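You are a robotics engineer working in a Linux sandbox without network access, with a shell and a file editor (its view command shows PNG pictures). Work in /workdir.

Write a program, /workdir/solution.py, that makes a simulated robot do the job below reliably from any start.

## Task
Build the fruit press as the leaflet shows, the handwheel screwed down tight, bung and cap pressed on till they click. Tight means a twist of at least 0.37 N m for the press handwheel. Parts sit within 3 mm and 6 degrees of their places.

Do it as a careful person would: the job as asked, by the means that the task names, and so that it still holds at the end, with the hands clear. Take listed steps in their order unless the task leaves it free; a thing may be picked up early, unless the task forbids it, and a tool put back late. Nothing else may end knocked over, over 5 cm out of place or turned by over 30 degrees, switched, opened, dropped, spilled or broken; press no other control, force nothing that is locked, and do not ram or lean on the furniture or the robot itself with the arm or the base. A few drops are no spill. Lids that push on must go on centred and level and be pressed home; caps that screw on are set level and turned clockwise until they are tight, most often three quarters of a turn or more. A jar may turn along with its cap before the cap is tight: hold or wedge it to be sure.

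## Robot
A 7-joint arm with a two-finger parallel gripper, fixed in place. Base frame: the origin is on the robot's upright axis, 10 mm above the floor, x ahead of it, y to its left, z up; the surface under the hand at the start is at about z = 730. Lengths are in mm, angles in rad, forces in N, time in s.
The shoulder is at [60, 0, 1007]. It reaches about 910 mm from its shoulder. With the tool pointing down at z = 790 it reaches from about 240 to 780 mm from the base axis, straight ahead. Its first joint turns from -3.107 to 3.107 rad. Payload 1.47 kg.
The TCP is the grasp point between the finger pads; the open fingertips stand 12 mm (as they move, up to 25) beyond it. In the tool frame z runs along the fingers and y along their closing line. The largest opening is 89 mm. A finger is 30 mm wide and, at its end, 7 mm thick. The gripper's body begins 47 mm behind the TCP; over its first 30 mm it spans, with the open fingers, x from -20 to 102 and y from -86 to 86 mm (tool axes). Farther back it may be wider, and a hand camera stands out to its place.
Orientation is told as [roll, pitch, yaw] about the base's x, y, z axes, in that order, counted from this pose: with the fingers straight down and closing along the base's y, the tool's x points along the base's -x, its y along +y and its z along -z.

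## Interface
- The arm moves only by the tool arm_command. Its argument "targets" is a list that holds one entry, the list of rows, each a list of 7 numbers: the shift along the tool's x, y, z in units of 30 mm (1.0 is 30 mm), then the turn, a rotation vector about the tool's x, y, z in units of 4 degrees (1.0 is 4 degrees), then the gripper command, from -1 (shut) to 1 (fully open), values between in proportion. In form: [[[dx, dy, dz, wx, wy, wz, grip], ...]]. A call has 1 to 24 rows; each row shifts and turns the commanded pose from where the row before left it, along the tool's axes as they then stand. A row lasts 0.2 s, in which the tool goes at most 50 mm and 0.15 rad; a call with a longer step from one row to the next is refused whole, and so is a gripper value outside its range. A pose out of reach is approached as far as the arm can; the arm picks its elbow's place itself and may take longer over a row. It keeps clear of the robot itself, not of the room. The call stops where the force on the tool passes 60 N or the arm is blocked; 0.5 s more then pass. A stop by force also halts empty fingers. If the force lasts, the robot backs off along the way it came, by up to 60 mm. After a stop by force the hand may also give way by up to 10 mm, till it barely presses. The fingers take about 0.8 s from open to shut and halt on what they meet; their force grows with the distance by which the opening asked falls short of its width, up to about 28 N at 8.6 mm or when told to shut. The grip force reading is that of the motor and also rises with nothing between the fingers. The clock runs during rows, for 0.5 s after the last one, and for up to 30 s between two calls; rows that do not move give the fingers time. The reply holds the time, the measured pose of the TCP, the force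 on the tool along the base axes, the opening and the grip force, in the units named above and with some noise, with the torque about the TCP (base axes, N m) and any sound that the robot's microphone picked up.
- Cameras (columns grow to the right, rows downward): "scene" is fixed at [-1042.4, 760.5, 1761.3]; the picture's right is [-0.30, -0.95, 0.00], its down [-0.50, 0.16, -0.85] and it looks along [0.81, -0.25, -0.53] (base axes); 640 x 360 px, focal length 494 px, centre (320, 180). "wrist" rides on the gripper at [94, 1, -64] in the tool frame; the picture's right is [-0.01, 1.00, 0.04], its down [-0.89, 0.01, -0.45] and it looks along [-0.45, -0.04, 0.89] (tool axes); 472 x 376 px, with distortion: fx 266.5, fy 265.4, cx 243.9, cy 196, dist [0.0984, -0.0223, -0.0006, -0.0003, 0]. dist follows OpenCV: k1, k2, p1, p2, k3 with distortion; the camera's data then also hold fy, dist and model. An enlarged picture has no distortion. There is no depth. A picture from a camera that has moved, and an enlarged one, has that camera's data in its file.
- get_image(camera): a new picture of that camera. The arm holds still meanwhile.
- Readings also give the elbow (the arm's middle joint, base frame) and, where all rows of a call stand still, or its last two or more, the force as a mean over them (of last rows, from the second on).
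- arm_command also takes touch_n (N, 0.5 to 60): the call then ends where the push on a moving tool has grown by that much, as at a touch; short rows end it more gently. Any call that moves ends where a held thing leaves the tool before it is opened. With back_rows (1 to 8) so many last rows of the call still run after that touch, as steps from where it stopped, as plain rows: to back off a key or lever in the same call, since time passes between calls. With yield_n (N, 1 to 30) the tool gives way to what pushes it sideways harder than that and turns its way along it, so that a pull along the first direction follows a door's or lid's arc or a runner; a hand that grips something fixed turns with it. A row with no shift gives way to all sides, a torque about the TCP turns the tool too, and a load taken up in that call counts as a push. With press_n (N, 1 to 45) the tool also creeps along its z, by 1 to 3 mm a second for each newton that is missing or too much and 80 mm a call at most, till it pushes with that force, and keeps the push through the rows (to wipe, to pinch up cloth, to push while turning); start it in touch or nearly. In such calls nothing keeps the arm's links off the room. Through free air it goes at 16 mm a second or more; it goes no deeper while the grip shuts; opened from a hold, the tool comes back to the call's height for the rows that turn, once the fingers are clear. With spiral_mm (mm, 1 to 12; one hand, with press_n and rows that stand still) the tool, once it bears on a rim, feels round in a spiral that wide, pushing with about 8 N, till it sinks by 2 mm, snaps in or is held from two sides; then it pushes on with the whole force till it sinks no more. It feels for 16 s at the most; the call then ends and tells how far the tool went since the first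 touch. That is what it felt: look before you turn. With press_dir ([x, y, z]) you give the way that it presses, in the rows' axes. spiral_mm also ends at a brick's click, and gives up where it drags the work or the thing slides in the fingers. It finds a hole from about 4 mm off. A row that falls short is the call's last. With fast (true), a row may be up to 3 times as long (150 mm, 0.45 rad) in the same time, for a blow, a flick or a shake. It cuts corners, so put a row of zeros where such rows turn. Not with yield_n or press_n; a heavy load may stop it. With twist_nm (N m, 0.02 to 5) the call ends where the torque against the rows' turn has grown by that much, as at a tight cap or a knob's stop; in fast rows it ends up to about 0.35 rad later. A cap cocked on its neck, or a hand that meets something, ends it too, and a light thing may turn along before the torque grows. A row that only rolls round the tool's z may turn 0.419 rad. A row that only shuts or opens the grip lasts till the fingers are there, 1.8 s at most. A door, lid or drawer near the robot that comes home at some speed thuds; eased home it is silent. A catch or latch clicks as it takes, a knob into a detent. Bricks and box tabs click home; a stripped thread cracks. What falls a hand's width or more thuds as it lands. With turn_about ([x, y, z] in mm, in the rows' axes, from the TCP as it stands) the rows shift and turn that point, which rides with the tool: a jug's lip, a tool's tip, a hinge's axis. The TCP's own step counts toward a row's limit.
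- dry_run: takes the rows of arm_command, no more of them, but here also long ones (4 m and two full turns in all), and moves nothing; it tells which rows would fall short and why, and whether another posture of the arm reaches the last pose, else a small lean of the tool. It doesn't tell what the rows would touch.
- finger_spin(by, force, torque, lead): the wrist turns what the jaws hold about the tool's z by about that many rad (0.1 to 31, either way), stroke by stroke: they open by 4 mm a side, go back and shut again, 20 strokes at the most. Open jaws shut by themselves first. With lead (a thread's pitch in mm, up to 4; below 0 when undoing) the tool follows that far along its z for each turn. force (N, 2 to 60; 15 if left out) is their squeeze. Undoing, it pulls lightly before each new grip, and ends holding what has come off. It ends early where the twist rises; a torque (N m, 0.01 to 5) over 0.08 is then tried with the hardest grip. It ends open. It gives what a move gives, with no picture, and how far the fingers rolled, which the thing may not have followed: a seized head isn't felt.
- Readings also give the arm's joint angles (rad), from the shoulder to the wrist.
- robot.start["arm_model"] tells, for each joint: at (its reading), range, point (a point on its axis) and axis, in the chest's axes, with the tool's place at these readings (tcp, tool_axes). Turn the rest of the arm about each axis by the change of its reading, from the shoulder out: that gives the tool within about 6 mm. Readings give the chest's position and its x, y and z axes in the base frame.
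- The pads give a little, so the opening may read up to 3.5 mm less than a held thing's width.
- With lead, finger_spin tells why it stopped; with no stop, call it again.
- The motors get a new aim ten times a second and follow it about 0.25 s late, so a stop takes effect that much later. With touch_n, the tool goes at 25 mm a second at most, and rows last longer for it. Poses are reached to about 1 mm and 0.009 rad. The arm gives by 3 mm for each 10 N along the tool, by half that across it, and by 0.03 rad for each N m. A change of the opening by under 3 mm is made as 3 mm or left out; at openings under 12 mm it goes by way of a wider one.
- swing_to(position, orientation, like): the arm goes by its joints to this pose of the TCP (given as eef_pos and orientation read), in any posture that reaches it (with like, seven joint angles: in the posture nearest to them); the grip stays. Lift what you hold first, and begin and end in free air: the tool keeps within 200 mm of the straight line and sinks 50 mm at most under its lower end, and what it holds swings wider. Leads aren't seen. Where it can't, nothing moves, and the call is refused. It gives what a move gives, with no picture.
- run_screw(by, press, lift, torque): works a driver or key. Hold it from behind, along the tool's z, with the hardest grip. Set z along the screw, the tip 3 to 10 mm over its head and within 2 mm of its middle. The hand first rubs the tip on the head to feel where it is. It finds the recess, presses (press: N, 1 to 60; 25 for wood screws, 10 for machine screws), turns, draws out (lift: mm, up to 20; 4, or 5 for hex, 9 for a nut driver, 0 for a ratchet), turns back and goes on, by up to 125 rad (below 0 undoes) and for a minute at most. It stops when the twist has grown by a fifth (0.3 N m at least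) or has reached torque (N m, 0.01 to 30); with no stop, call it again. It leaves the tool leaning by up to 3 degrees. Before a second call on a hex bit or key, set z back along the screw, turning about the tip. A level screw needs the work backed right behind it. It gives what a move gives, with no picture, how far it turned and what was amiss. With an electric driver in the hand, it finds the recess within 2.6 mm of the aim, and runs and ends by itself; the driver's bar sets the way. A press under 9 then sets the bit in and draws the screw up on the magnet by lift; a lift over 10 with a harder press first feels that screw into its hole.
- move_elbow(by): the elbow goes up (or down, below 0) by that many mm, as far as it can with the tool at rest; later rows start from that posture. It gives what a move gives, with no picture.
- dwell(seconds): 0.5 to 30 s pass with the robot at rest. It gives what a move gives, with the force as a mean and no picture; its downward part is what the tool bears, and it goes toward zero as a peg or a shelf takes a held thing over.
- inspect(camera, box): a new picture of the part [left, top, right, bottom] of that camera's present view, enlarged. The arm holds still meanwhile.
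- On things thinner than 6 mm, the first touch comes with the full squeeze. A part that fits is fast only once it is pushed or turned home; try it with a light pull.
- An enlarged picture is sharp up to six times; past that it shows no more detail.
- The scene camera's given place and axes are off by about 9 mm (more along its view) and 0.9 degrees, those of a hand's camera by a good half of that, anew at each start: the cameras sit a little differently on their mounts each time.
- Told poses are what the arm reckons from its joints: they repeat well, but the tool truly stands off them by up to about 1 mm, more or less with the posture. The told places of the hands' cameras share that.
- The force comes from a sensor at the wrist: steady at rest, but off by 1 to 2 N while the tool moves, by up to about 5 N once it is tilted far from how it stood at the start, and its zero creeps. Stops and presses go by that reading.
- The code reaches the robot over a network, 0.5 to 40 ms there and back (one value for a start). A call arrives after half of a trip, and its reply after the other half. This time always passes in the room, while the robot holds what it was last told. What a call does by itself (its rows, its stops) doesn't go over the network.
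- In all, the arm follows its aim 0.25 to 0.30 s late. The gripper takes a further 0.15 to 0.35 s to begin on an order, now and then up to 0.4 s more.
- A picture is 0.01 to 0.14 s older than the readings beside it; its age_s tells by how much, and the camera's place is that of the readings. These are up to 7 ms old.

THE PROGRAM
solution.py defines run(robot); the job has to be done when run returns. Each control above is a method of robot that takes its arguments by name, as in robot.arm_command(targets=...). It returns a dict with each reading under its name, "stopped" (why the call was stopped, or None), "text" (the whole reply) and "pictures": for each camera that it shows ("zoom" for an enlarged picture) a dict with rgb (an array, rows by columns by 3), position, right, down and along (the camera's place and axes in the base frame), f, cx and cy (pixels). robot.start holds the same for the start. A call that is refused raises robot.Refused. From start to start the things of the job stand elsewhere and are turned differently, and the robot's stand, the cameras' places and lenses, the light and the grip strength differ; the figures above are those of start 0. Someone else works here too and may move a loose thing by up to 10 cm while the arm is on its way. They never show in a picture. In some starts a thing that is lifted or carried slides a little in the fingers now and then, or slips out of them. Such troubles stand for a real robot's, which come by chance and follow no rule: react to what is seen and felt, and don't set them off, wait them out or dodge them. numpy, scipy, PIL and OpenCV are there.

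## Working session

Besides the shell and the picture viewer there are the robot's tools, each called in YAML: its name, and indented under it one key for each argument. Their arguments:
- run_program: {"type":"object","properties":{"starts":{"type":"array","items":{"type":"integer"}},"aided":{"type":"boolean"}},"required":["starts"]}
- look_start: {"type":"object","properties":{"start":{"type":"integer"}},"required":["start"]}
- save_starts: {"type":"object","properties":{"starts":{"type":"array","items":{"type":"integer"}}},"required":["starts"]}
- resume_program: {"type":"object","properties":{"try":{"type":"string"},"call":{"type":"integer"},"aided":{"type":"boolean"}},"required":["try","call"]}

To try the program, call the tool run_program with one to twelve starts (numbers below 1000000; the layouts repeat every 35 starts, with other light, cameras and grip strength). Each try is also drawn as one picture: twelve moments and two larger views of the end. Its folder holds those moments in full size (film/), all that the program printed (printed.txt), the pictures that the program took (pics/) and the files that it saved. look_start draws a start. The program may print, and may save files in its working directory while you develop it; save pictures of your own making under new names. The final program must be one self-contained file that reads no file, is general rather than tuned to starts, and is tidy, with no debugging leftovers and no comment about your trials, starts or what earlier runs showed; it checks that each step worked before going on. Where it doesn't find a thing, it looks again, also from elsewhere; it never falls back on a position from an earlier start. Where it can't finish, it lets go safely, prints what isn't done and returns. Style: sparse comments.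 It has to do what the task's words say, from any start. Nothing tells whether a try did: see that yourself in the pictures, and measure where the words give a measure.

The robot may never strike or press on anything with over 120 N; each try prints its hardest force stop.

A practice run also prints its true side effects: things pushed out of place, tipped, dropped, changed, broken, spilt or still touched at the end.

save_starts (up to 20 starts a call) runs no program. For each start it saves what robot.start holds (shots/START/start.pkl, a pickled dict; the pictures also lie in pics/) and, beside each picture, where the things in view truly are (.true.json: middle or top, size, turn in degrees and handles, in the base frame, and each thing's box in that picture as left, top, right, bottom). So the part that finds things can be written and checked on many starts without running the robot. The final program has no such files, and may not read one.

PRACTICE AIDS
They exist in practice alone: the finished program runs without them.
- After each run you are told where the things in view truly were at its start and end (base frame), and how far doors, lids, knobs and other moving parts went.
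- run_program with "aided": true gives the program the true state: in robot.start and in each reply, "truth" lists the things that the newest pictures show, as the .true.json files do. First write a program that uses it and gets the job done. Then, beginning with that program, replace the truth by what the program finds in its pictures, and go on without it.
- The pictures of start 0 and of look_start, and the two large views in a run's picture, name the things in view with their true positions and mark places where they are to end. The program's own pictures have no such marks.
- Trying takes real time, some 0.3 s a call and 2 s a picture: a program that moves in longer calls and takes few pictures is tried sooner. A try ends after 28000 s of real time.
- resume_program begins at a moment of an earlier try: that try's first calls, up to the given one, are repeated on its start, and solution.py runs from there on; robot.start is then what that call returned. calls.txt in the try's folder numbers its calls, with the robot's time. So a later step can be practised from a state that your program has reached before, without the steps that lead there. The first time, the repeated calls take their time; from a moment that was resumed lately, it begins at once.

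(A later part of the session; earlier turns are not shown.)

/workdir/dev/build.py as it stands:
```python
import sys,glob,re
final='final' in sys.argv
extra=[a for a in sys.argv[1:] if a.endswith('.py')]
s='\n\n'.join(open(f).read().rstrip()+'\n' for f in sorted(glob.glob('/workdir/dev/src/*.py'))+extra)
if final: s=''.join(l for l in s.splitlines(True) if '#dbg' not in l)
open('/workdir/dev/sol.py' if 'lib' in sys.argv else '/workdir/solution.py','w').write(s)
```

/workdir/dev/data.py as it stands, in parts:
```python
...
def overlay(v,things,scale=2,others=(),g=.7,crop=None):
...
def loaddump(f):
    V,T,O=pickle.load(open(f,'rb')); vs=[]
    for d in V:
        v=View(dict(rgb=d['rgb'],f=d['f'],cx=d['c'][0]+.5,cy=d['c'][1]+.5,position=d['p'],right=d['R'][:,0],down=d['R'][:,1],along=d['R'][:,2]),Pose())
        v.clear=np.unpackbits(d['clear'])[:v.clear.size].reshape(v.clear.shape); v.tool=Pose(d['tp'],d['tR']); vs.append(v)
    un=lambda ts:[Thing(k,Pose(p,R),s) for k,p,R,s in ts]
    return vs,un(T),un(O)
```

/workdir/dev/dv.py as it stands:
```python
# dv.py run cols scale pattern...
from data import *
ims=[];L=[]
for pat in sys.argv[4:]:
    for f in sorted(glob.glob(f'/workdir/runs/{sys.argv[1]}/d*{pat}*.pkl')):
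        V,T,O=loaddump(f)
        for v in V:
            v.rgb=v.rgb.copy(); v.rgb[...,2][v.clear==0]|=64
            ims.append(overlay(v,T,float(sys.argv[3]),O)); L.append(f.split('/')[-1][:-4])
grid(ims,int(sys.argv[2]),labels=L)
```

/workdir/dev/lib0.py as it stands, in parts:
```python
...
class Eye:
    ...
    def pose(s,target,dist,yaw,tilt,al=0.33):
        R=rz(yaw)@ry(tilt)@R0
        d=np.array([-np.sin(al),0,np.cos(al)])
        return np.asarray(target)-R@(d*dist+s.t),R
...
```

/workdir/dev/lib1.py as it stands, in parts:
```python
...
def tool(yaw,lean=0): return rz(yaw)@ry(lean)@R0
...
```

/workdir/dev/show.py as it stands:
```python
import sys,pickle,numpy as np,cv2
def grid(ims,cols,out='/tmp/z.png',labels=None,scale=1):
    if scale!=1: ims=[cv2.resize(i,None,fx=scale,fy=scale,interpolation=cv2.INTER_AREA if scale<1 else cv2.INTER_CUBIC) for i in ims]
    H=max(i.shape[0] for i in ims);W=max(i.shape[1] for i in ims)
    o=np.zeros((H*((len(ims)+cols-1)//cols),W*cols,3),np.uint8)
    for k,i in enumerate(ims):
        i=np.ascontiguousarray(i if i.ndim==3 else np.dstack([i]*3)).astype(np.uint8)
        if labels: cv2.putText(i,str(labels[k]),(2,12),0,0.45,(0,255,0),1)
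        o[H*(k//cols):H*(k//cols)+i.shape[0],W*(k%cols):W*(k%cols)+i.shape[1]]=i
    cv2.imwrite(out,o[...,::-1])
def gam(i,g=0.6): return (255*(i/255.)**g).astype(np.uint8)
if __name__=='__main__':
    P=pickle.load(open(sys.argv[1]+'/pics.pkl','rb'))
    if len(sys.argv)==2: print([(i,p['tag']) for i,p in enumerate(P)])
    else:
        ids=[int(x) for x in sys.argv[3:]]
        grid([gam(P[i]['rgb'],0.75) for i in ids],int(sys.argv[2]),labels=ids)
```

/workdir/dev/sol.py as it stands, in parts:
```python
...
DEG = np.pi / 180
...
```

run_program:
  starts: [4,5,17,13]

```text
start 4: the program ran to its end; ended at 537 s after 437 calls; force stops 0; side effects: none; picture: runs/027_start4/film.png
truly, at the start (base frame, mm): oak stave middle [306.0, 597.0, 784.0], turned -159.0 degrees; oak stave middle [319.0, 560.0, 784.0], turned -159.0 degrees; oak stave middle [333.0, 523.0, 784.0], turned -159.0 degrees; oak stave middle [347.0, 487.0, 784.0], turned -159.0 degrees; oak stave middle [361.0, 450.0, 784.0], turned -159.0 degrees; oak stave middle [361.0, 618.0, 784.0], turned -159.0 degrees; oak stave middle [375.0, 581.0, 784.0], turned -159.0 degrees; oak stave middle [389.0, 544.0, 784.0], turned -159.0 degrees; oak stave middle [403.0, 508.0, 784.0], turned -159.0 degrees; oak stave middle [416.0, 471.0, 784.0], turned -159.0 degrees; basket hoop middle [377.0, 22.0, 746.0], turned 167.0 degrees; drain grid middle [490.0, -214.0, 744.0], turned 94.0 degrees; pressing plate middle [538.0, 57.0, 764.0], turned -126.0 degrees; pressing block middle [346.0, 368.0, 746.0], turned 79.0 degrees; pressing block middle [658.0, -124.0, 746.0], turned 174.0 degrees; thrust ring middle [310.0, 231.0, 740.0], turned 151.0 degrees
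truly, at the end (base frame, mm): oak stave middle [476.0, 223.0, 810.0], turned -67.0 degrees; oak stave middle [490.0, 282.0, 810.0], turned -139.0 degrees; oak stave middle [551.0, 287.0, 810.0], turned 148.0 degrees; oak stave middle [575.0, 230.0, 810.0], turned -104.0 degrees; oak stave middle [527.0, 190.0, 810.0], turned -176.0 degrees; oak stave middle [473.0, 255.0, 810.0], turned -103.0 degrees; oak stave middle [519.0, 295.0, 810.0], turned -176.0 degrees; oak stave middle [572.0, 263.0, 810.0], turned -68.0 degrees; oak stave middle [557.0, 202.0, 810.0], turned -139.0 degrees; oak stave middle [495.0, 198.0, 810.0], turned 148.0 degrees; basket hoop middle [527.0, 242.0, 846.0], turned -171.0 degrees; pressing plate middle [524.0, 243.0, 811.0], turned -95.0 degrees; pressing block middle [522.0, 244.0, 867.0], turned 63.0 degrees; pressing block middle [524.0, 243.0, 848.0], turned -144.0 degrees; thrust ring middle [523.0, 243.0, 880.0], turned 141.0 degrees; press handwheel middle [625.0, -196.0, 745.0], turned 61.0 degrees

start 5: the program ran to its end; ended at 540 s after 439 calls; force stops 0; side effects: press hoop is still touched; picture: runs/027_start5/film.png
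truly, at the start (base frame, mm): oak stave middle [279.0, 557.0, 794.0], turned -170.0 degrees; oak stave middle [286.0, 516.0, 794.0], turned -171.0 degrees; oak stave middle [293.0, 475.0, 794.0], turned -172.0 degrees; oak stave middle [300.0, 434.0, 794.0], turned -170.0 degrees; oak stave middle [307.0, 393.0, 794.0], turned -170.0 degrees; oak stave middle [342.0, 567.0, 794.0], turned -170.0 degrees; oak stave middle [349.0, 526.0, 794.0], turned -170.0 degrees; oak stave middle [356.0, 485.0, 794.0], turned 9.0 degrees; oak stave middle [363.0, 444.0, 794.0], turned -170.0 degrees; oak stave middle [370.0, 403.0, 794.0], turned -170.0 degrees; basket hoop middle [344.0, -68.0, 753.0], turned -1.0 degrees; drain grid middle [391.0, -255.0, 751.0], turned 84.0 degrees; pressing plate middle [510.0, 2.0, 773.0], turned 151.0 degrees; pressing block middle [659.0, -11.0, 753.0], turned -136.0 degrees; pressing block middle [461.0, 346.0, 753.0], turned -118.0 degrees; thrust ring middle [298.0, 105.0, 747.0], turned 167.0 degrees
truly, at the end (base frame, mm): oak stave middle [439.0, 185.0, 821.0], turned -92.0 degrees; oak stave middle [480.0, 237.0, 821.0], turned -164.0 degrees; oak stave middle [542.0, 214.0, 821.0], turned 124.0 degrees; oak stave middle [539.0, 147.0, 821.0], turned -128.0 degrees; oak stave middle [476.0, 129.0, 822.0], turned 160.0 degrees; oak stave middle [451.0, 217.0, 821.0], turned -129.0 degrees; oak stave middle [515.0, 235.0, 821.0], turned 160.0 degrees; oak stave middle [551.0, 179.0, 821.0], turned 88.0 degrees; oak stave middle [510.0, 127.0, 821.0], turned -165.0 degrees; oak stave middle [502.0, -95.0, 748.0], turned -89.0 degrees; basket hoop middle [496.0, 183.0, 870.0], turned 14.0 degrees; drain grid middle [495.0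, 183.0, 785.0], turned 175.0 degrees; pressing plate middle [511.0, 2.0, 773.0], turned 152.0 degrees; pressing block middle [461.0, 346.0, 753.0], turned -118.0 degrees; thrust ring middle [298.0, 105.0, 747.0], turned 167.0 degrees; spindle cap middle [290.0, 240.0, 752.0], turned -135.0 degrees

start 17: the program ran to its end; ended at 498 s after 399 calls; force stops 0; side effects: press hoop is still touched; picture: runs/027_start17/film.png
truly, at the start (base frame, mm): oak stave middle [179.0, 602.0, 788.0], turned -148.0 degrees; oak stave middle [202.0, 567.0, 788.0], turned -148.0 degrees; oak stave middle [224.0, 531.0, 788.0], turned 30.0 degrees; oak stave middle [247.0, 496.0, 788.0], turned -148.0 degrees; oak stave middle [270.0, 460.0, 788.0], turned -148.0 degrees; oak stave middle [234.0, 637.0, 788.0], turned -148.0 degrees; oak stave middle [256.0, 601.0, 788.0], turned -148.0 degrees; oak stave middle [279.0, 566.0, 788.0], turned -148.0 degrees; oak stave middle [301.0, 530.0, 788.0], turned -148.0 degrees; oak stave middle [324.0, 494.0, 788.0], turned -148.0 degrees; basket hoop middle [562.0, 42.0, 747.0], turned 85.0 degrees; drain grid middle [647.0, -74.0, 745.0], turned -62.0 degrees; pressing plate middle [688.0, 254.0, 767.0], turned 169.0 degrees; pressing block middle [894.0, 124.0, 747.0], turned 45.0 degrees; pressing block middle [73.0, 579.0, 747.0], turned -129.0 degrees; thrust ring middle [423.0, 136.0, 741.0], turned -132.0 degrees
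truly, at the end (base frame, mm): oak stave middle [495.0, 302.0, 817.0], turned 143.0 degrees; oak stave middle [475.0, 366.0, 817.0], turned -109.0 degrees; oak stave middle [531.0, 404.0, 817.0], turned -1.0 degrees; oak stave middle [585.0, 364.0, 817.0], turned -72.0 degrees; oak stave middle [563.0, 300.0, 817.0], turned -145.0 degrees; oak stave middle [477.0, 330.0, 817.0], turned -73.0 degrees; oak stave middle [497.0, 394.0, 817.0], turned -145.0 degrees; oak stave middle [564.0, 393.0, 817.0], turned 143.0 degrees; oak stave middle [587.0, 115.0, 742.0], turned -85.0 degrees; oak stave middle [529.0, 290.0, 817.0], turned 179.0 degrees; basket hoop middle [531.0, 347.0, 865.0], turned 120.0 degrees; drain grid middle [529.0, 348.0, 779.0], turned -38.0 degrees; pressing plate middle [688.0, 254.0, 767.0], turned 169.0 degrees; pressing block middle [894.0, 124.0, 747.0], turned 45.0 degrees; pressing block middle [73.0, 579.0, 747.0], turned -129.0 degrees; thrust ring middle [423.0, 136.0, 741.0], turned -132.0 degrees

start 13: the program ran to its end; ended at 529 s after 421 calls; force stops 0; side effects: press hoop is still touched; picture: runs/027_start13/film.png
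truly, at the start (base frame, mm): oak stave middle [378.0, 535.0, 787.0], turned -173.0 degrees; oak stave middle [383.0, 496.0, 787.0], turned -173.0 degrees; oak stave middle [387.0, 456.0, 787.0], turned -173.0 degrees; oak stave middle [392.0, 417.0, 787.0], turned -173.0 degrees; oak stave middle [396.0, 378.0, 787.0], turned -173.0 degrees; oak stave middle [438.0, 542.0, 787.0], turned -173.0 degrees; oak stave middle [442.0, 503.0, 787.0], turned -173.0 degrees; oak stave middle [447.0, 463.0, 787.0], turned -173.0 degrees; oak stave middle [451.0, 424.0, 787.0], turned -173.0 degrees; oak stave middle [456.0, 385.0, 787.0], turned -173.0 degrees; basket hoop middle [413.0, -104.0, 749.0], turned -37.0 degrees; drain grid middle [448.0, -242.0, 747.0], turned -27.0 degrees; pressing plate middle [624.0, 16.0, 768.0], turned -157.0 degrees; pressing block middle [547.0, -350.0, 749.0], turned 138.0 degrees; pressing block middle [308.0, 572.0, 749.0], turned -45.0 degrees; thrust ring middle [340.0, 163.0, 743.0], turned 10.0 degrees
truly, at the end (base frame, mm): oak stave middle [510.0, 200.0, 814.0], turned -111.0 degrees; oak stave middle [564.0, 233.0, 814.0], turned 177.0 degrees; oak stave middle [612.0, 194.0, 814.0], turned -76.0 degrees; oak stave middle [590.0, 135.0, 814.0], turned -147.0 degrees; oak stave middle [527.0, 139.0, 814.0], turned 141.0 degrees; oak stave middle [532.0, 226.0, 814.0], turned -146.0 degrees; oak stave middle [594.0, 222.0, 814.0], turned 141.0 degrees; oak stave middle [715.0, -57.0, 744.0], turned -146.0 degrees; oak stave middle [558.0, 127.0, 814.0], turned 177.0 degrees; oak stave middle [604.0, 85.0, 753.0], turned 121.0 degrees; basket hoop middle [561.0, 180.0, 859.0], turned 12.0 degrees; drain grid middle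 [560.0, 180.0, 779.0], turned 20.0 degrees; pressing plate middle [624.0, 16.0, 768.0], turned -157.0 degrees; pressing block middle [547.0, -350.0, 749.0], turned 138.0 degrees; pressing block middle [308.0, 572.0, 749.0], turned -45.0 degrees; thrust ring middle [340.0, 163.0, 743.0], turned 10.0 degrees
```

```bash
cd /workdir; cat > dev/lg.sh <<'E'
#!/bin/bash
# brief log: steps, troubles
for r in "$@"; do echo "== $r"; grep -v "^   \(plan\|check\|grip\|hold\|base\|down\|press\|lower\)\|^ *$\|probe.*False" runs/$r/printed.txt | tail -n +11 | cut -c1-150 | awk '/^(stave|block|bung|grid|hoop|plate|ring|wheel|cap) [0-9]/{printf "%s@%d ",$1,$2; n=1; next} {if(n)print ""; n=0; print}'; echo; done
E
chmod +x dev/lg.sh; dev/lg.sh 027_start4 027_start5 027_start17 027_start13 | awk '/probe/{c++; if(c>3) next} !/probe/{c=0} {print}'; sed -n '/^hoop [0-9]*\.[0-9] /,$p' runs/027_start4/printed.txt | grep -v '^ *$'
```

```text
== 027_start4
drain grid 0.16 [ 490.5 -215.9  742.8]
bung@50 
   heard snap 120.0
grid@125 
   untwist [-0.393, 0.96, 1.314, 1.733, 2.133, -1.23, -2.457]
stave@160 stave@181 stave@204 stave@228 stave@251 stave@277 stave@302 stave@324 stave@347 stave@371 hoop@399 
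   untwist [-0.939, -0.237, 1.297, 2.789, 0.515, 0.475, -0.379]
plate@428 block@455 block@482 
   untwist [-1.477, -0.504, 2.328, 2.665, -0.431, -0.55, 0.689]
ring@510 wheel@537 
== 027_start5
drain grid 0.13 [ 390.8 -254.3  751.7]
bung@53 
   heard snap 123.8
grid@129 stave@157 
   probe [0. 0. 0.] True [-0.2  1.2 -1.1] [-0.1  0.2  1.2]
   probe [0. 0. 0.] True [ 0.2  0.7 -1.4] [0.2 0.2 1. ]
   probe [1.4 0.  0. ] True [ 0.6  1.1 -1.2] [-0.2  0.4  0.9]
stave@206 stave@228 stave@254 stave@279 stave@304 stave@328 
   probe [0. 0. 0.] True [ 0.   0.2 -2.1] [0.2 0.4 0.4]
   probe [0. 0. 0.] True [ 0. -0. -2.] [0.4 0.2 0.7]
   probe [1.4 0.  0. ] True [ 1.4  0.5 -2.4] [-0.3  0.3  0. ]
stave@381 stave@404 stave@428 hoop@456 
hoop: the hoop does not go down
hoop: the hoop does not go down
   probe [0. 0. 0.] True [ 0.9  0.6 -5.1] [-0.3  0.3 -1.3]
hoop: the hoop does not go down
FAILED the hoop does not go down

== 027_start17
bung@49 grid@143 stave@171 stave@194 stave@219 stave@246 stave@271 
   probe [0. 0. 0.] True [ 0.7  1.1 -2. ] [-1.6  0.3 -0.5]
stave@304 stave@327 stave@351 stave@373 stave@397 hoop@428 
hoop: the hoop does not go down
hoop: the hoop does not show where it was
   look_for hoop ['0.10'] [591.4  76.5 748.1] [ 1.6 -1.3 10.3]
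hoop: the hoop does not go down
FAILED the hoop does not go down

== 027_start13
drain grid 0.10 [ 446.7 -240.9  746.9]
bung@61 
   heard snap 131.6
grid@137 
   untwist [-0.368, 0.883, 1.211, 1.667, 2.265, -1.227, -2.88]
stave@173 
   untwist [2.215, 0.293, -1.805, 2.412, 0.742, 0.218, -0.445]
stave@202 stave@225 stave@248 stave@272 stave@298 stave@324 
   probe [0. 0. 0.] True [-0.   0.4 -2. ] [ 0.1 -0.1  0. ]
   probe [0. 0. 0.] True [ 0.6  0.6 -1.3] [-0.3  0.1 -0.2]
   probe [1.4 0.  0. ] True [ 1.1  0.9 -1.3] [-0.4  0.  -0.1]
stave@376 stave@399 stave@422 hoop@449 
hoop: the hoop does not go down
   probe [0. 0. 0.] True [-0.3  0.2 -5.2] [-0.2  0.8 -0.8]
hoop: the hoop does not go down
hoop: the hoop does not go down
FAILED the hoop does not go down

hoop 399.8 454 [-0.656, -0.511, 1.016]
   plan 0.5 [  0.2 312.  774.4   0.    0.    0. ] [  0.6 517.1 873.2   0.1   0.    0. ]
   check hoop 0.50 [0.5 0.4 0.2] yaw 0.0 tilt 0.0 s 1.006
   grip w 14.4 of 14.3 [-0.4 -0.1  0.3] [-0.3  0.3  0.2]
   untwist [-0.939, -0.237, 1.297, 2.789, 0.515, 0.475, -0.379]
   hold 0.49 foot [-1.1  0.3 -0.6] turn [-0.1 -0.9  0. ] s 1.007
   base 0.45 [0.  0.3 0.1] -0.00
   probe [0. 0. 0.] False [ 0.6 -0.1 -6.6] [-0.6 -0.2  1.4]
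   lower -0.2 [-0.4  0.  -0.5]
plate 428.9 489 [0.335, -0.255, 0.134]
   plan 1.5 [  0.1 477.5 802.8  -0.1  -0.1  -0.6] [  0.5 519.3 854.7   0.    0.   -0.6]
   check pressing plate 0.63 [ 0.1  1.6 -0. ] yaw 0.0 tilt 0.0 s 1.000
   grip w 33.2 of 32.6 [-0.  -0.7 -0.6] [-0.3  0.1 -0. ]
   hold 0.56 foot [-0.1  0.1 -0. ] turn [-0. -0. -0.] s 1.000
   base 0.72 [0.2 0.4 0.2] 0.00
   probe [0. 0. 0.] False [ 0.3 -0.1 -5.8] [-0.1  0.2 -0.9]
   lower -0.1 [-0.1  0.  -1.2]
block 455.2 523 [0.361, 0.01, 0.129]
   plan 1.5 [ -0.2 608.9 767.1  -0.1  -0.   -0.6] [  0.5 520.  869.1   0.    0.   -0.6]
   check block 0.65 [-0.   0.9  0.1] yaw 0.0 tilt 0.0 s 1.002
   grip w 47.6 of 48.1 [0.1 0.4 0.4] [-0.1  0.1  0.1]
   hold 0.68 foot [-0.1  0.2  0.7] turn [-0.  -1.3  0. ] s 1.008
   base 0.55 [0.1 0.3 0.2] 0.01
   probe [0. 0. 0.] False [ 0.6  0.1 -6. ] [-0.7  0.1 -0.2]
   lower 1.6 [-0.4  0.   0.4]
block 482.6 552 [0.374, 0.047, 0.126]
   plan 3.5 [  0.9 462.9 767.1  -0.1  -0.1  -0.6] [  0.5 520.  887.9   0.    0.   -0.6]
   check block 0.62 [-0.6  1.5 -0. ] yaw 0.0 tilt 0.0 s 1.000
   grip w 46.4 of 48.1 [ 0.1  0.3 -0.2] [-0.4  0.3  0.2]
   untwist [-1.477, -0.504, 2.328, 2.665, -0.431, -0.55, 0.689]
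   hold 0.69 foot [0.5 0.3 0.5] turn [-0.  -1.6  0. ] s 1.006
   base 0.56 [-0.   0.7  0.1] -0.00
   probe [0. 0. 0.] False [ 0.4 -0.1 -6.7] [-0.2  0.2 -0.1]
   lower 1.0 [-0.1  0.2  0.5]
ring 510.9 585 [0.517, -0.014, -0.024]
   plan 3.5 [  0.7 340.5 762.3   0.    0.    0. ] [  0.5 523.7 901.8   0.    0.    0. ]
   check thrust ring 0.59 [ 0.6  0.7 -0.1] yaw 0.0 tilt 0.0 s 1.000
   grip w 29.1 of 31.8 [ 0.8  0.5 -0.5] [-0.3  0.4  0.1]
   hold 0.59 foot [-0.2  0.1  0. ] turn [ 0.  -0.3  0. ] s 0.999
   base 0.50 [0.2 0.5 0.1] -0.00
   probe [0. 0. 0.] False [-0.2  0.6 -5.6] [-0.2  0.5 -0.5]
   lower 0.3 [-0.4  0.4  0.2]
wheel 537.1 620 [0.454, -0.251, 0.028]
```

```bash
cd /workdir && python3 dev/dv.py 027_start17 5 0.66 base peek && sed -n '/^bung [0-9]*\.[0-9] /,$p' runs/027_start17/printed.txt | grep -v '^ *$\|check\|base\|grip' | cut -c1-120 | sed -n 8,80p
```

```text
   plan 3.5 [  0.2 658.7 783.4   0.1   0.    0. ] [  0.5 537.6 817.2  -0.    0.    0. ]
   hold 0.57 foot [-0.8  0.1 -0.5] turn [ 0.  -0.7 -0. ] s 0.991
   press 10 [ 0.9  0.7 -3.1] [-3.4 -2.1  8.2] None
   press 20 [ 3.5  2.1 -5.4] [-3.6 -2.  15.8] None
   press 30 [ 4.5  2.9 -8.1] [-5.7 -3.3 25.6] None
   press 45 [  5.2   3.2 -10.9] [-9.9 -5.1 39.5] None
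   press 1 [  5.2   2.6 -10.5] [ 1.8  2.2 12.5] None
grid 143.5 189 [0.19, 0.384, 0.347]
   plan 3.5 [ -0.1 584.8 772.8   0.1   0.1  -0.7] [  0.6 578.4 861.4  -0.1  -0.1  -0.7]
   hold 0.75 foot [0.4 0.2 0.1] turn [0. 0. 0.] s 1.003
   probe [0. 0. 0.] False [ 0.2  0.1 -5.9] [ 0.6 -0.2 -2. ]
   lower 0.0 [ 0.5 -0.1 -2.1]
stave 171.8 223 [0.846, 0.045, -0.227]
   plan 0.6 [  1.1 555.5 845.1  -0.5  -0.2  -0.4] [  0.6 546.1 872.2  -0.6  -0.2  -0.4]
   hold 0.84 foot [ 0.4  0.1 -0.7] turn [0.  1.2 0. ] s 0.981
   probe [0. 0. 0.] False [ 0.2  0.  -6.8] [-0.9  0.3 -0.5]
   lower 0.7 [-0.9  0.2 -0.2]
stave 194.0 248 [0.902, 0.154, -0.297]
   plan 0.6 [  1.1 500.9 845.1  -0.6  -0.2  -0.4] [  0.5 579.3 872.2   0.1   0.   -0.4]
   hold 0.77 foot [ 0.5 -0.  -0.6] turn [-0.   1.4  0. ] s 0.982
   probe [0. 0. 0.] False [ 0.8  0.3 -7.6] [ 0.5 -0.1 -0.7]
   lower 0.5 [ 0.1 -0.4  0.3]
stave 219.6 278 [0.744, 0.22, -0.209]
   plan 0.7 [  1.1 577.7 845.1  -0.6  -0.2  -0.4] [  0.6 613.7 872.2   0.7   0.3  -0.3]
   hold 0.79 foot [ 0.8 -0.3 -0.7] turn [-0.1  0.8 -0. ] s 0.984
   probe [0. 0. 0.] False [ 0.3 -0.2 -7.5] [ 1.5 -0.7 -0.8]
   lower 0.5 [ 1.4 -0.7  0. ]
stave 246.6 304 [0.468, 0.36, 0.024]
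   plan 0.9 [  1.2 525.4 845.1  -0.7  -0.3  -0.3] [  0.6 636.8 872.2   1.3   0.4  -0.1]
   hold 0.80 foot [-0.1  0.1 -0.1] turn [ 0.  -0.1  0. ] s 0.999
   probe [0. 0. 0.] False [ 0.3  0.2 -7.8] [ 2.4 -0.5 -0.9]
   lower 0.9 [ 2.3 -0.5  0.1]
stave 271.3 326 [0.311, 0.578, 0.202]
   plan 0.9 [  1.2 602.  845.1  -0.6  -0.3  -0.3] [  0.7 637.8 872.2  -1.3  -0.4  -0.1]
   hold 0.73 foot [-0.8  0.1 -0.4] turn [0. 1. 0.] s 0.984
   probe [0. 0. 0.] True [ 0.7  1.1 -2. ] [-1.6  0.3 -0.5]
   hold 0.82 foot [ 0.1 -0.  -0.7] turn [-0.   0.2 -0. ] s 0.985
   probe [0. 0. 0.] False [ 0.3 -0.2 -7.5] [-1.1  0.2 -0.5]
   lower 0.1 [-1.6  0.5  0.3]
stave 304.0 361 [1.154, 0.637, -0.478]
   plan 0.7 [  1.3 552.  845.1  -0.7  -0.3  -0.3] [  0.7 615.9 872.2  -0.7  -0.3  -0.3]
   hold 0.85 foot [ 0.1  0.2 -0.6] turn [0.1 1.1 0. ] s 0.984
   probe [0. 0. 0.] False [ 0.4 -0.1 -7.2] [-1.   0.3 -0.6]
   lower 0.2 [-1.1  0.2  0. ]
stave 327.8 385 [1.147, 0.401, -0.401]
   plan 0.6 [  1.3 628.2 845.1  -0.7  -0.3  -0.3] [  0.7 582.1 872.2  -0.1  -0.1  -0.4]
   hold 0.80 foot [ 0.5 -0.2 -0.7] turn [-0.1  1.3 -0. ] s 0.981
   probe [0. 0. 0.] False [-0.1 -0.3 -7.2] [ 0.9 -0.2 -0.9]
   lower 0.4 [ 0.  -0.6 -0.1]
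stave 351.0 413 [0.927, 0.229, -0.187]
   plan 0.7 [  1.3 580.5 845.1  -0.8  -0.3  -0.3] [  0.7 548.3 872.2   0.5   0.2  -0.4]
   hold 0.81 foot [ 0.6 -0.2 -0.5] turn [-0.1  1.1 -0. ] s 0.987
   probe [0. 0. 0.] False [ 0.2  0.7 -7.3] [ 1.6 -0.7 -0.6]
   lower 0.6 [ 1.6 -0.8 -0.2]
stave 373.2 435 [0.77, 0.148, -0.094]
   plan 0.9 [  1.3 656.1 845.1  -0.7  -0.3  -0.3] [  0.7 528.6 872.2   1.2   0.4  -0.2]
   hold 0.60 foot [-0.1 -0.1 -0.7] turn [-0.   1.1 -0. ] s 0.980
   probe [0. 0. 0.] False [ 0.2 -0.7 -7.4] [ 2.5 -0.7 -0.5]
   lower 0.6 [ 2.7 -0.7  0.2]
stave 397.4 459 [0.618, 0.211, -0.098]
   plan 1.0 [  1.4 610.5 845.1  -0.8  -0.3  -0.3] [  0.6 528.  872.2  -1.3  -0.4  -0.1]
   hold 0.78 foot [-0.1  0.1 -0.7] turn [0.  0.9 0. ] s 0.982
   probe [0. 0. 0.] False [-0.2  0.  -7.3] [-1.6  0.6 -0.5]
   lower 0.4 [-1.9  0.5  0.5]
hoop 428.6 490 [1.248, -0.072, -0.6]
   plan 0.5 [ -0.  501.8 777.8   0.    0.    0. ] [  0.5 586.3 883.7   0.1   0.    0. ]
   hold 0.51 foot [ 0.  -0.3 -1.3] turn [-0.2 -0.6  0. ] s 1.004
   probe [0. 0. 0.] False [ 0.   0.3 -6.7] [-0.5  0.3 -0.8]
   lower 6.3 [ 0.1  0.  -2.2]
hoop: the hoop does not go down
   hold 0.15 foot [-0.6  1.2  3.7] turn [ 3.   0.5 -0. ] s 0.994
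   down [-0.7 -0.8 -1.1]
   plan 0.5 [  0.  530.1 777.8  -0.    0.    0. ] [  0.5 586.3 883.7   0.1   0.    0. ]
```

View /tmp/z.png

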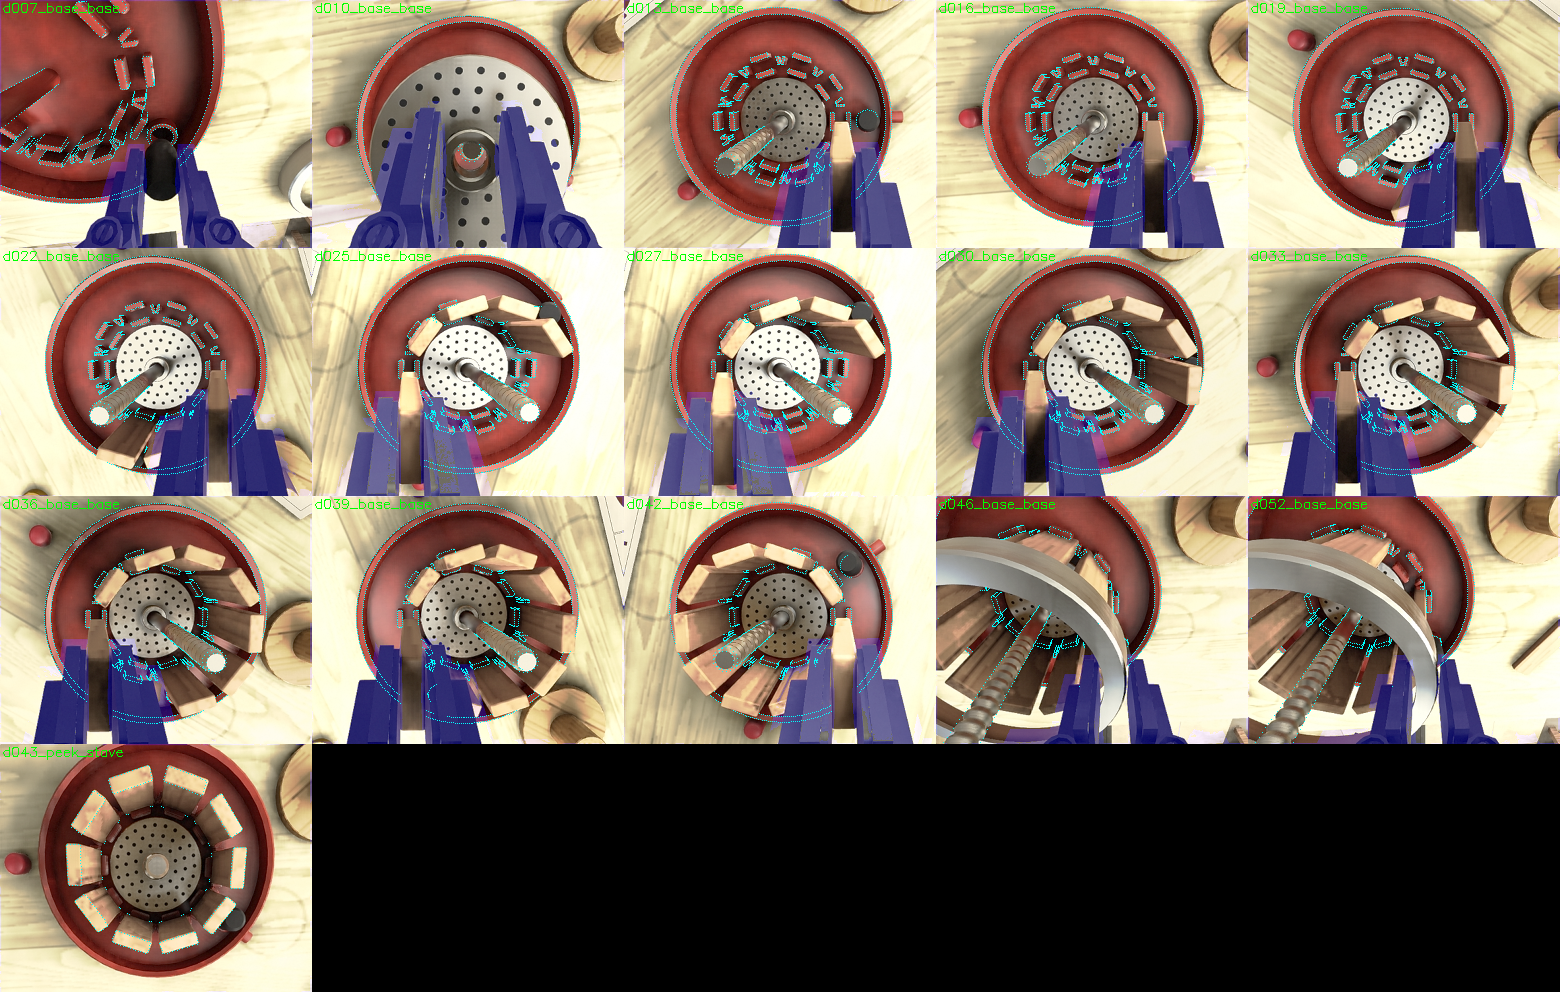

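```bash
cd /workdir && cat > /tmp/t.py <<'E'
import sys; sys.path.insert(0,'/workdir/dev')
from data import *
ims=[];L=[]
for f in sorted(glob.glob('/workdir/runs/027_start4/d*peek*.pkl'))+sorted(glob.glob('/workdir/runs/027_start17/d*hold_hoop*.pkl')):
    V,T,O=loaddump(f); ims.append(overlay(V[0],T,1.3,O,g=1)); L.append(f[-20:])
grid(ims,3,labels=L)
E
python3 /tmp/t.py; for n in 5 13; do sed -n '/^hoop [0-9]*\.[0-9] /,$p' runs/027_start$n/printed.txt | grep -v '^ *$\|plan\|base'; done
```

```text
hoop 456.5 521 [0.003, -0.525, 0.347]
   check hoop 0.45 [ 0.8 -1.  -0. ] yaw 0.0 tilt 0.0 s 1.002
   grip w 15.1 of 15.1 [ 0.6  0.2 -0.5] [-0.2  0.3  0.1]
   hold 0.46 foot [ 0.3 -0.2 -1. ] turn [-0.3 -0.4  0. ] s 1.006
   probe [0. 0. 0.] False [ 0.4  0.3 -5.7] [ 0.4 -0.2  1. ]
   lower 7.1 [ 1.9 -0.6 -1.2]
hoop: the hoop does not go down
   hold 0.43 foot [-0.1 -0.1 -0.6] turn [-0.2 -0.9  0. ] s 0.999
   down [ 1.1 -0.4 -1.4]
   check hoop 0.44 [ 0.9  0.6 -0. ] yaw 0.0 tilt 0.0 s 1.002
   grip w 15.1 of 15.1 [0.2 0.3 0.2] [-0.1  0.3  0.3]
   hold 0.43 foot [-0.9  0.4 -0.8] turn [ 0.4 -1.1  0. ] s 1.006
   probe [0. 0. 0.] False [ 0.3  0.5 -6. ] [-0.6  1.2  1.1]
   lower 6.3 [ 1.   1.3 -2. ]
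hoop: the hoop does not go down
   hold 0.25 foot [-0.4 -0.5  1.3] turn [-1.  -1.4 -0. ] s 0.993
   down [0.6 0.4 0.3]
   check hoop 0.43 [1.1 0.4 0. ] yaw 0.0 tilt 0.0 s 1.003
   grip w 15.1 of 15.1 [0.  0.2 0. ] [-0.3  0.1 -0.1]
   hold 0.45 foot [-0.7  0.2 -0.5] turn [ 0.2 -1.1  0. ] s 1.006
   probe [0. 0. 0.] True [ 0.9  0.6 -5.1] [-0.3  0.3 -1.3]
   lower 9.0 [-0.2  0.6 -1.5]
hoop: the hoop does not go down
FAILED the hoop does not go down
hoop 449.0 500 [0.031, -0.251, 0.318]
   check hoop 0.42 [ 0.4 -0.8 -0.1] yaw 0.0 tilt 0.0 s 0.998
   grip w 14.8 of 14.4 [0.1 0.1 0.4] [-0.7  0.6  0.4]
   hold 0.58 foot [-0.6 -0.  -0.7] turn [ 0.4 -1.1 -0. ] s 1.002
   probe [0. 0. 0.] False [ 0.7 -0.7 -6. ] [0.  0.  1.4]
   lower 5.2 [-1.3  1.4 -0.8]
hoop: the hoop does not go down
   hold 0.54 foot [-0.3  0.4  1.2] turn [ 1.5  0.2 -0. ] s 1.004
   down [ 0.1 -1.  -0.8]
   check hoop 0.43 [ 1.  -1.4 -0.1] yaw 0.0 tilt 0.0 s 0.999
   grip w 14.8 of 14.4 [-0.2  0.  -0.2] [-0.7  0.6  0.6]
   hold 0.59 foot [-0.7 -0.5 -1.8] turn [-0.9 -0.6 -0. ] s 0.999
   probe [0. 0. 0.] True [-0.3  0.2 -5.2] [-0.2  0.8 -0.8]
   lower 7.8 [ 0.3 -0.1 -0.5]
hoop: the hoop does not go down
   hold 0.51 foot [-1.4  0.9  2.6] turn [ 2.7 -1.9 -0. ] s 1.005
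   down [-0.6  0.  -0.2]
   check hoop 0.43 [-0.2 -1.  -0.1] yaw 0.0 tilt 0.0 s 0.998
   grip w 14.4 of 14.4 [-0.   0.1  0. ] [-0.8  0.7  0.3]
   hold 0.57 foot [-0.8  0.  -0.2] turn [ 0.7 -0.8 -0. ] s 1.003
   probe [0. 0. 0.] False [ 0.6 -1.1 -6. ] [ 0.  -1.3  1.8]
   lower 5.5 [ 0.9 -0.1  1. ]
hoop: the hoop does not go down
FAILED the hoop does not go down
```

View /tmp/z.png

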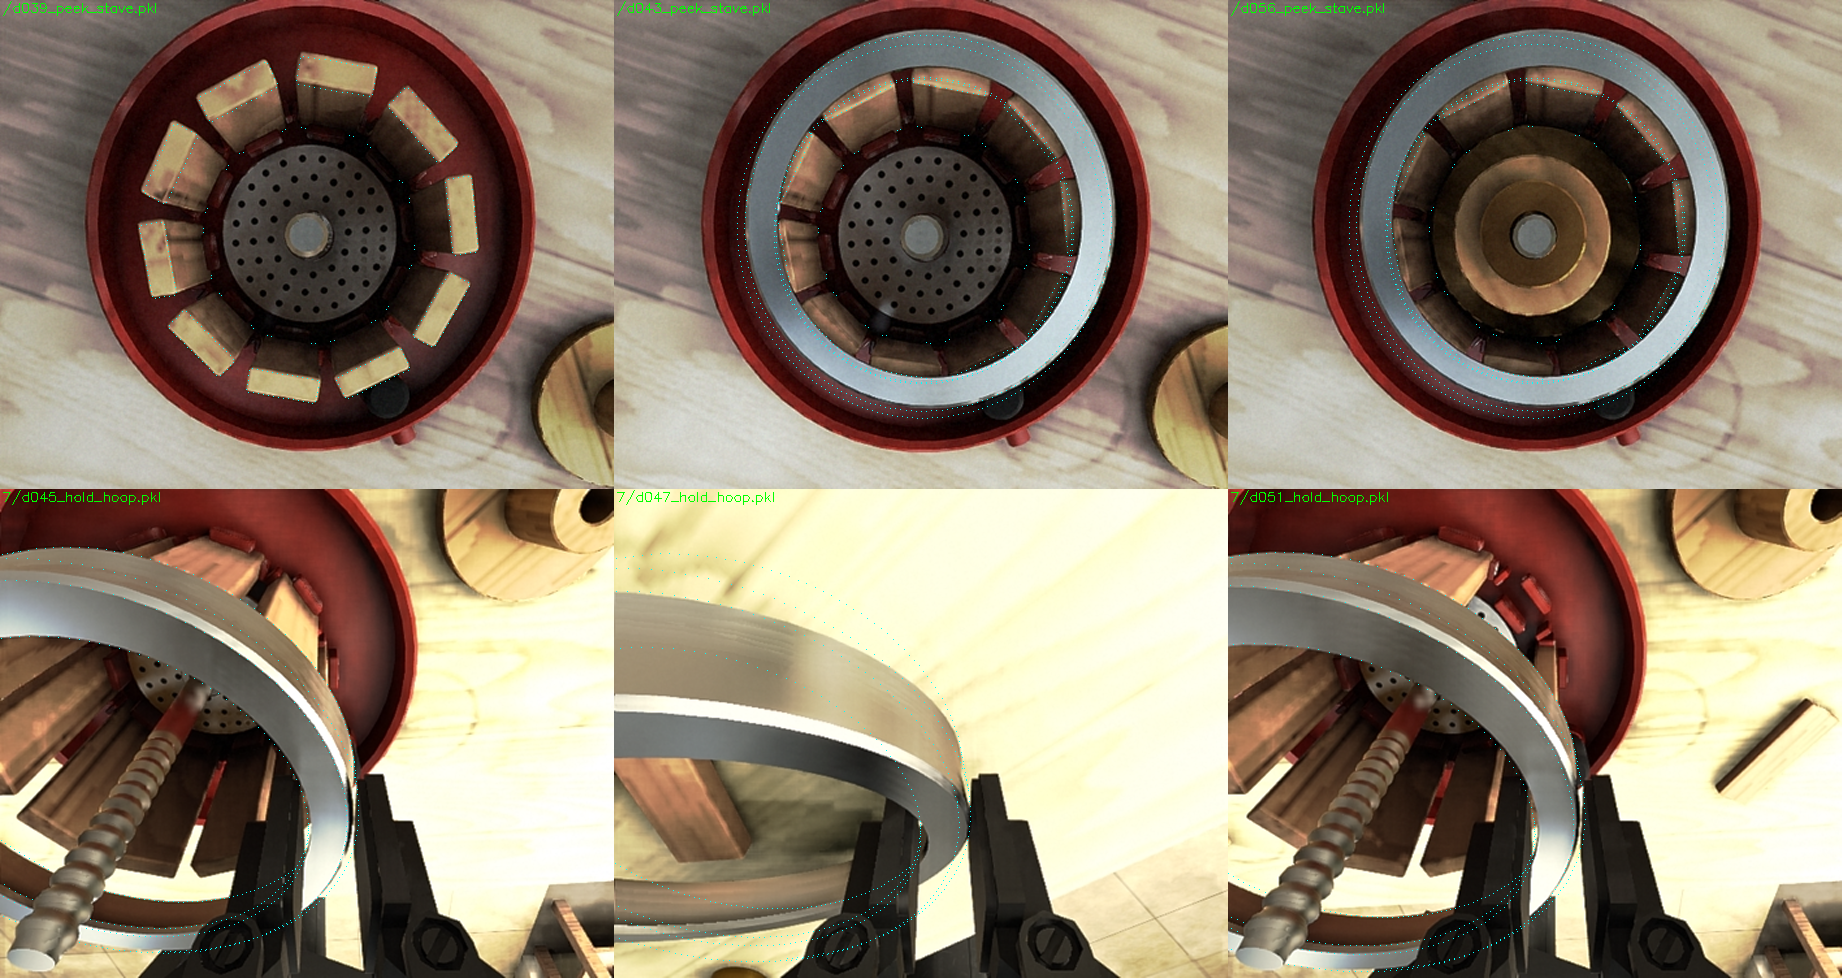

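```bash
cd /workdir
cat > /tmp/t.py <<'E'
import sys; sys.path.insert(0,'/workdir/dev')
from data import *
ims=[];L=[]
for n in (5,13):
  for f in sorted(glob.glob(f'/workdir/runs/027_start{n}/d*hold_hoop*.pkl')):
    V,T,O=loaddump(f); ims.append(gam(V[0].rgb,.8)); L.append(f[-20:])
grid(ims,5,labels=L,scale=.7)
E
python3 /tmp/t.py; ls runs/027_start5/film
```

```text
00_0s.png
01_20s.png
02_47s.png
03_98s.png
04_122s.png
05_152s.png
06_191s.png
07_239s.png
08_297s.png
09_366s.png
10_451s.png
11_540s.png
```

View /tmp/z.png

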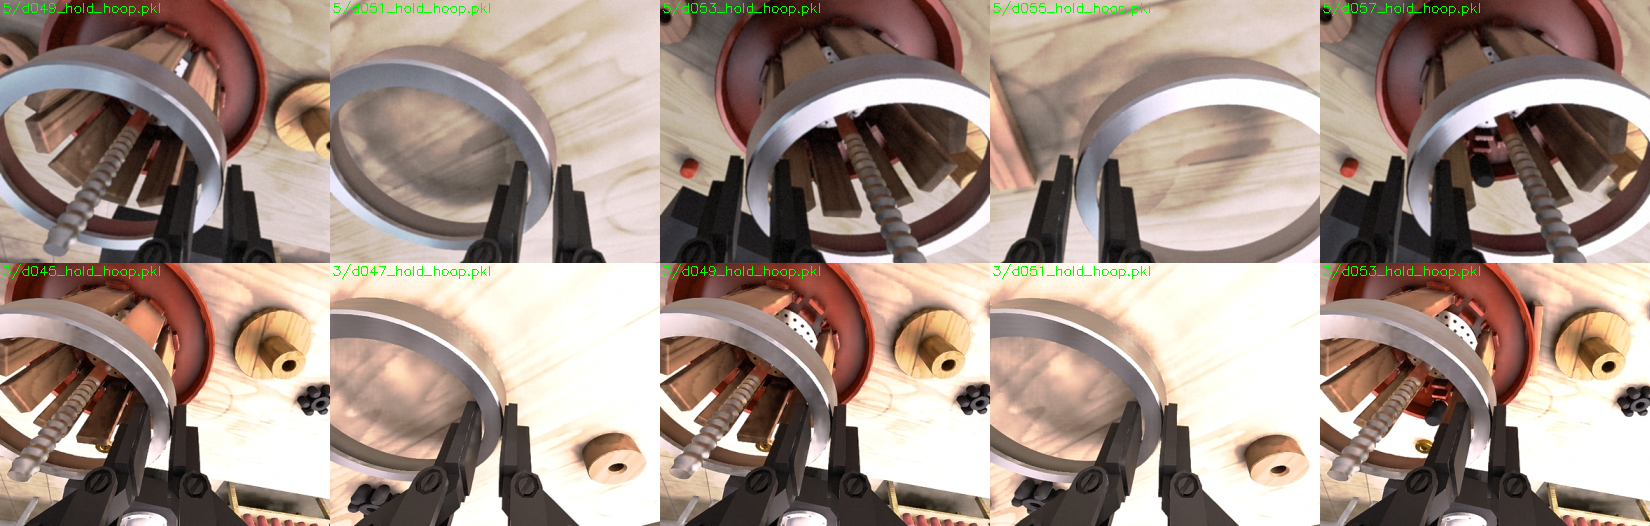

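```bash
cd /workdir && cat > /tmp/t.py <<'E'
import sys; sys.path.insert(0,'/workdir/dev')
from data import *
ims=[]
for n,y0 in ((4,167),(5,-1),(17,85),(13,-37)):
  for f in sorted(glob.glob(f'/workdir/runs/027_start{n}/d*hold_hoop*.pkl'))[::2]:
    V,T,O=loaddump(f); h=T[0]; base=[o for o in O if o.kind=='base'][0]; d=V[0].tool.p-h.pose.p; fa=np.arctan2(d[1],d[0])/DEG
    y=y0+h.pose.yaw/DEG
    print(n,'hoop-base %.0f'%((y-base.pose.yaw/DEG)%36),'finger-base %.0f'%((fa-base.pose.yaw/DEG)%360),'mod36 %.0f'%((fa-base.pose.yaw/DEG)%36),'finger-hoop %.0f'%((fa-y)%360))
    if n==5 and len(ims)<2: ims.append(gam(V[0].rgb,.55))
grid(ims,2,scale=2)
E
python3 /tmp/t.py; awk '$2>447 && $2<476' runs/027_start13/calls.txt | tr '\n' ';'
```

```text
4 hoop-base 23 finger-base 249 mod36 33 finger-hoop 298
5 hoop-base 17 finger-base 73 mod36 1 finger-hoop 272
5 hoop-base 17 finger-base 266 mod36 14 finger-hoop 105
5 hoop-base 17 finger-base 266 mod36 14 finger-hoop 105
17 hoop-base 31 finger-base 36 mod36 0 finger-hoop 185
17 hoop-base 31 finger-base 36 mod36 0 finger-hoop 186
13 hoop-base 35 finger-base 96 mod36 24 finger-hoop 277
13 hoop-base 35 finger-base 96 mod36 24 finger-hoop 277
13 hoop-base 35 finger-base 96 mod36 24 finger-hoop 277
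353 449.0 s arm_command;354 449.0 s inspect;355 449.3 s dry_run;356 449.3 s dry_run;357 452.7 s arm_command;358 453.4 s arm_command;359 453.5 s inspect;360 454.4 s arm_command;361 456.0 s arm_command;362 457.3 s arm_command;363 458.5 s arm_command;364 462.4 s arm_command;365 463.2 s arm_command;366 463.2 s inspect;367 463.2 s inspect;368 464.3 s arm_command;369 465.0 s arm_command;370 467.4 s arm_command;371 468.5 s arm_command;372 469.8 s arm_command;373 474.3 s arm_command;374 475.0 s arm_command;375 475.0 s inspect;
```

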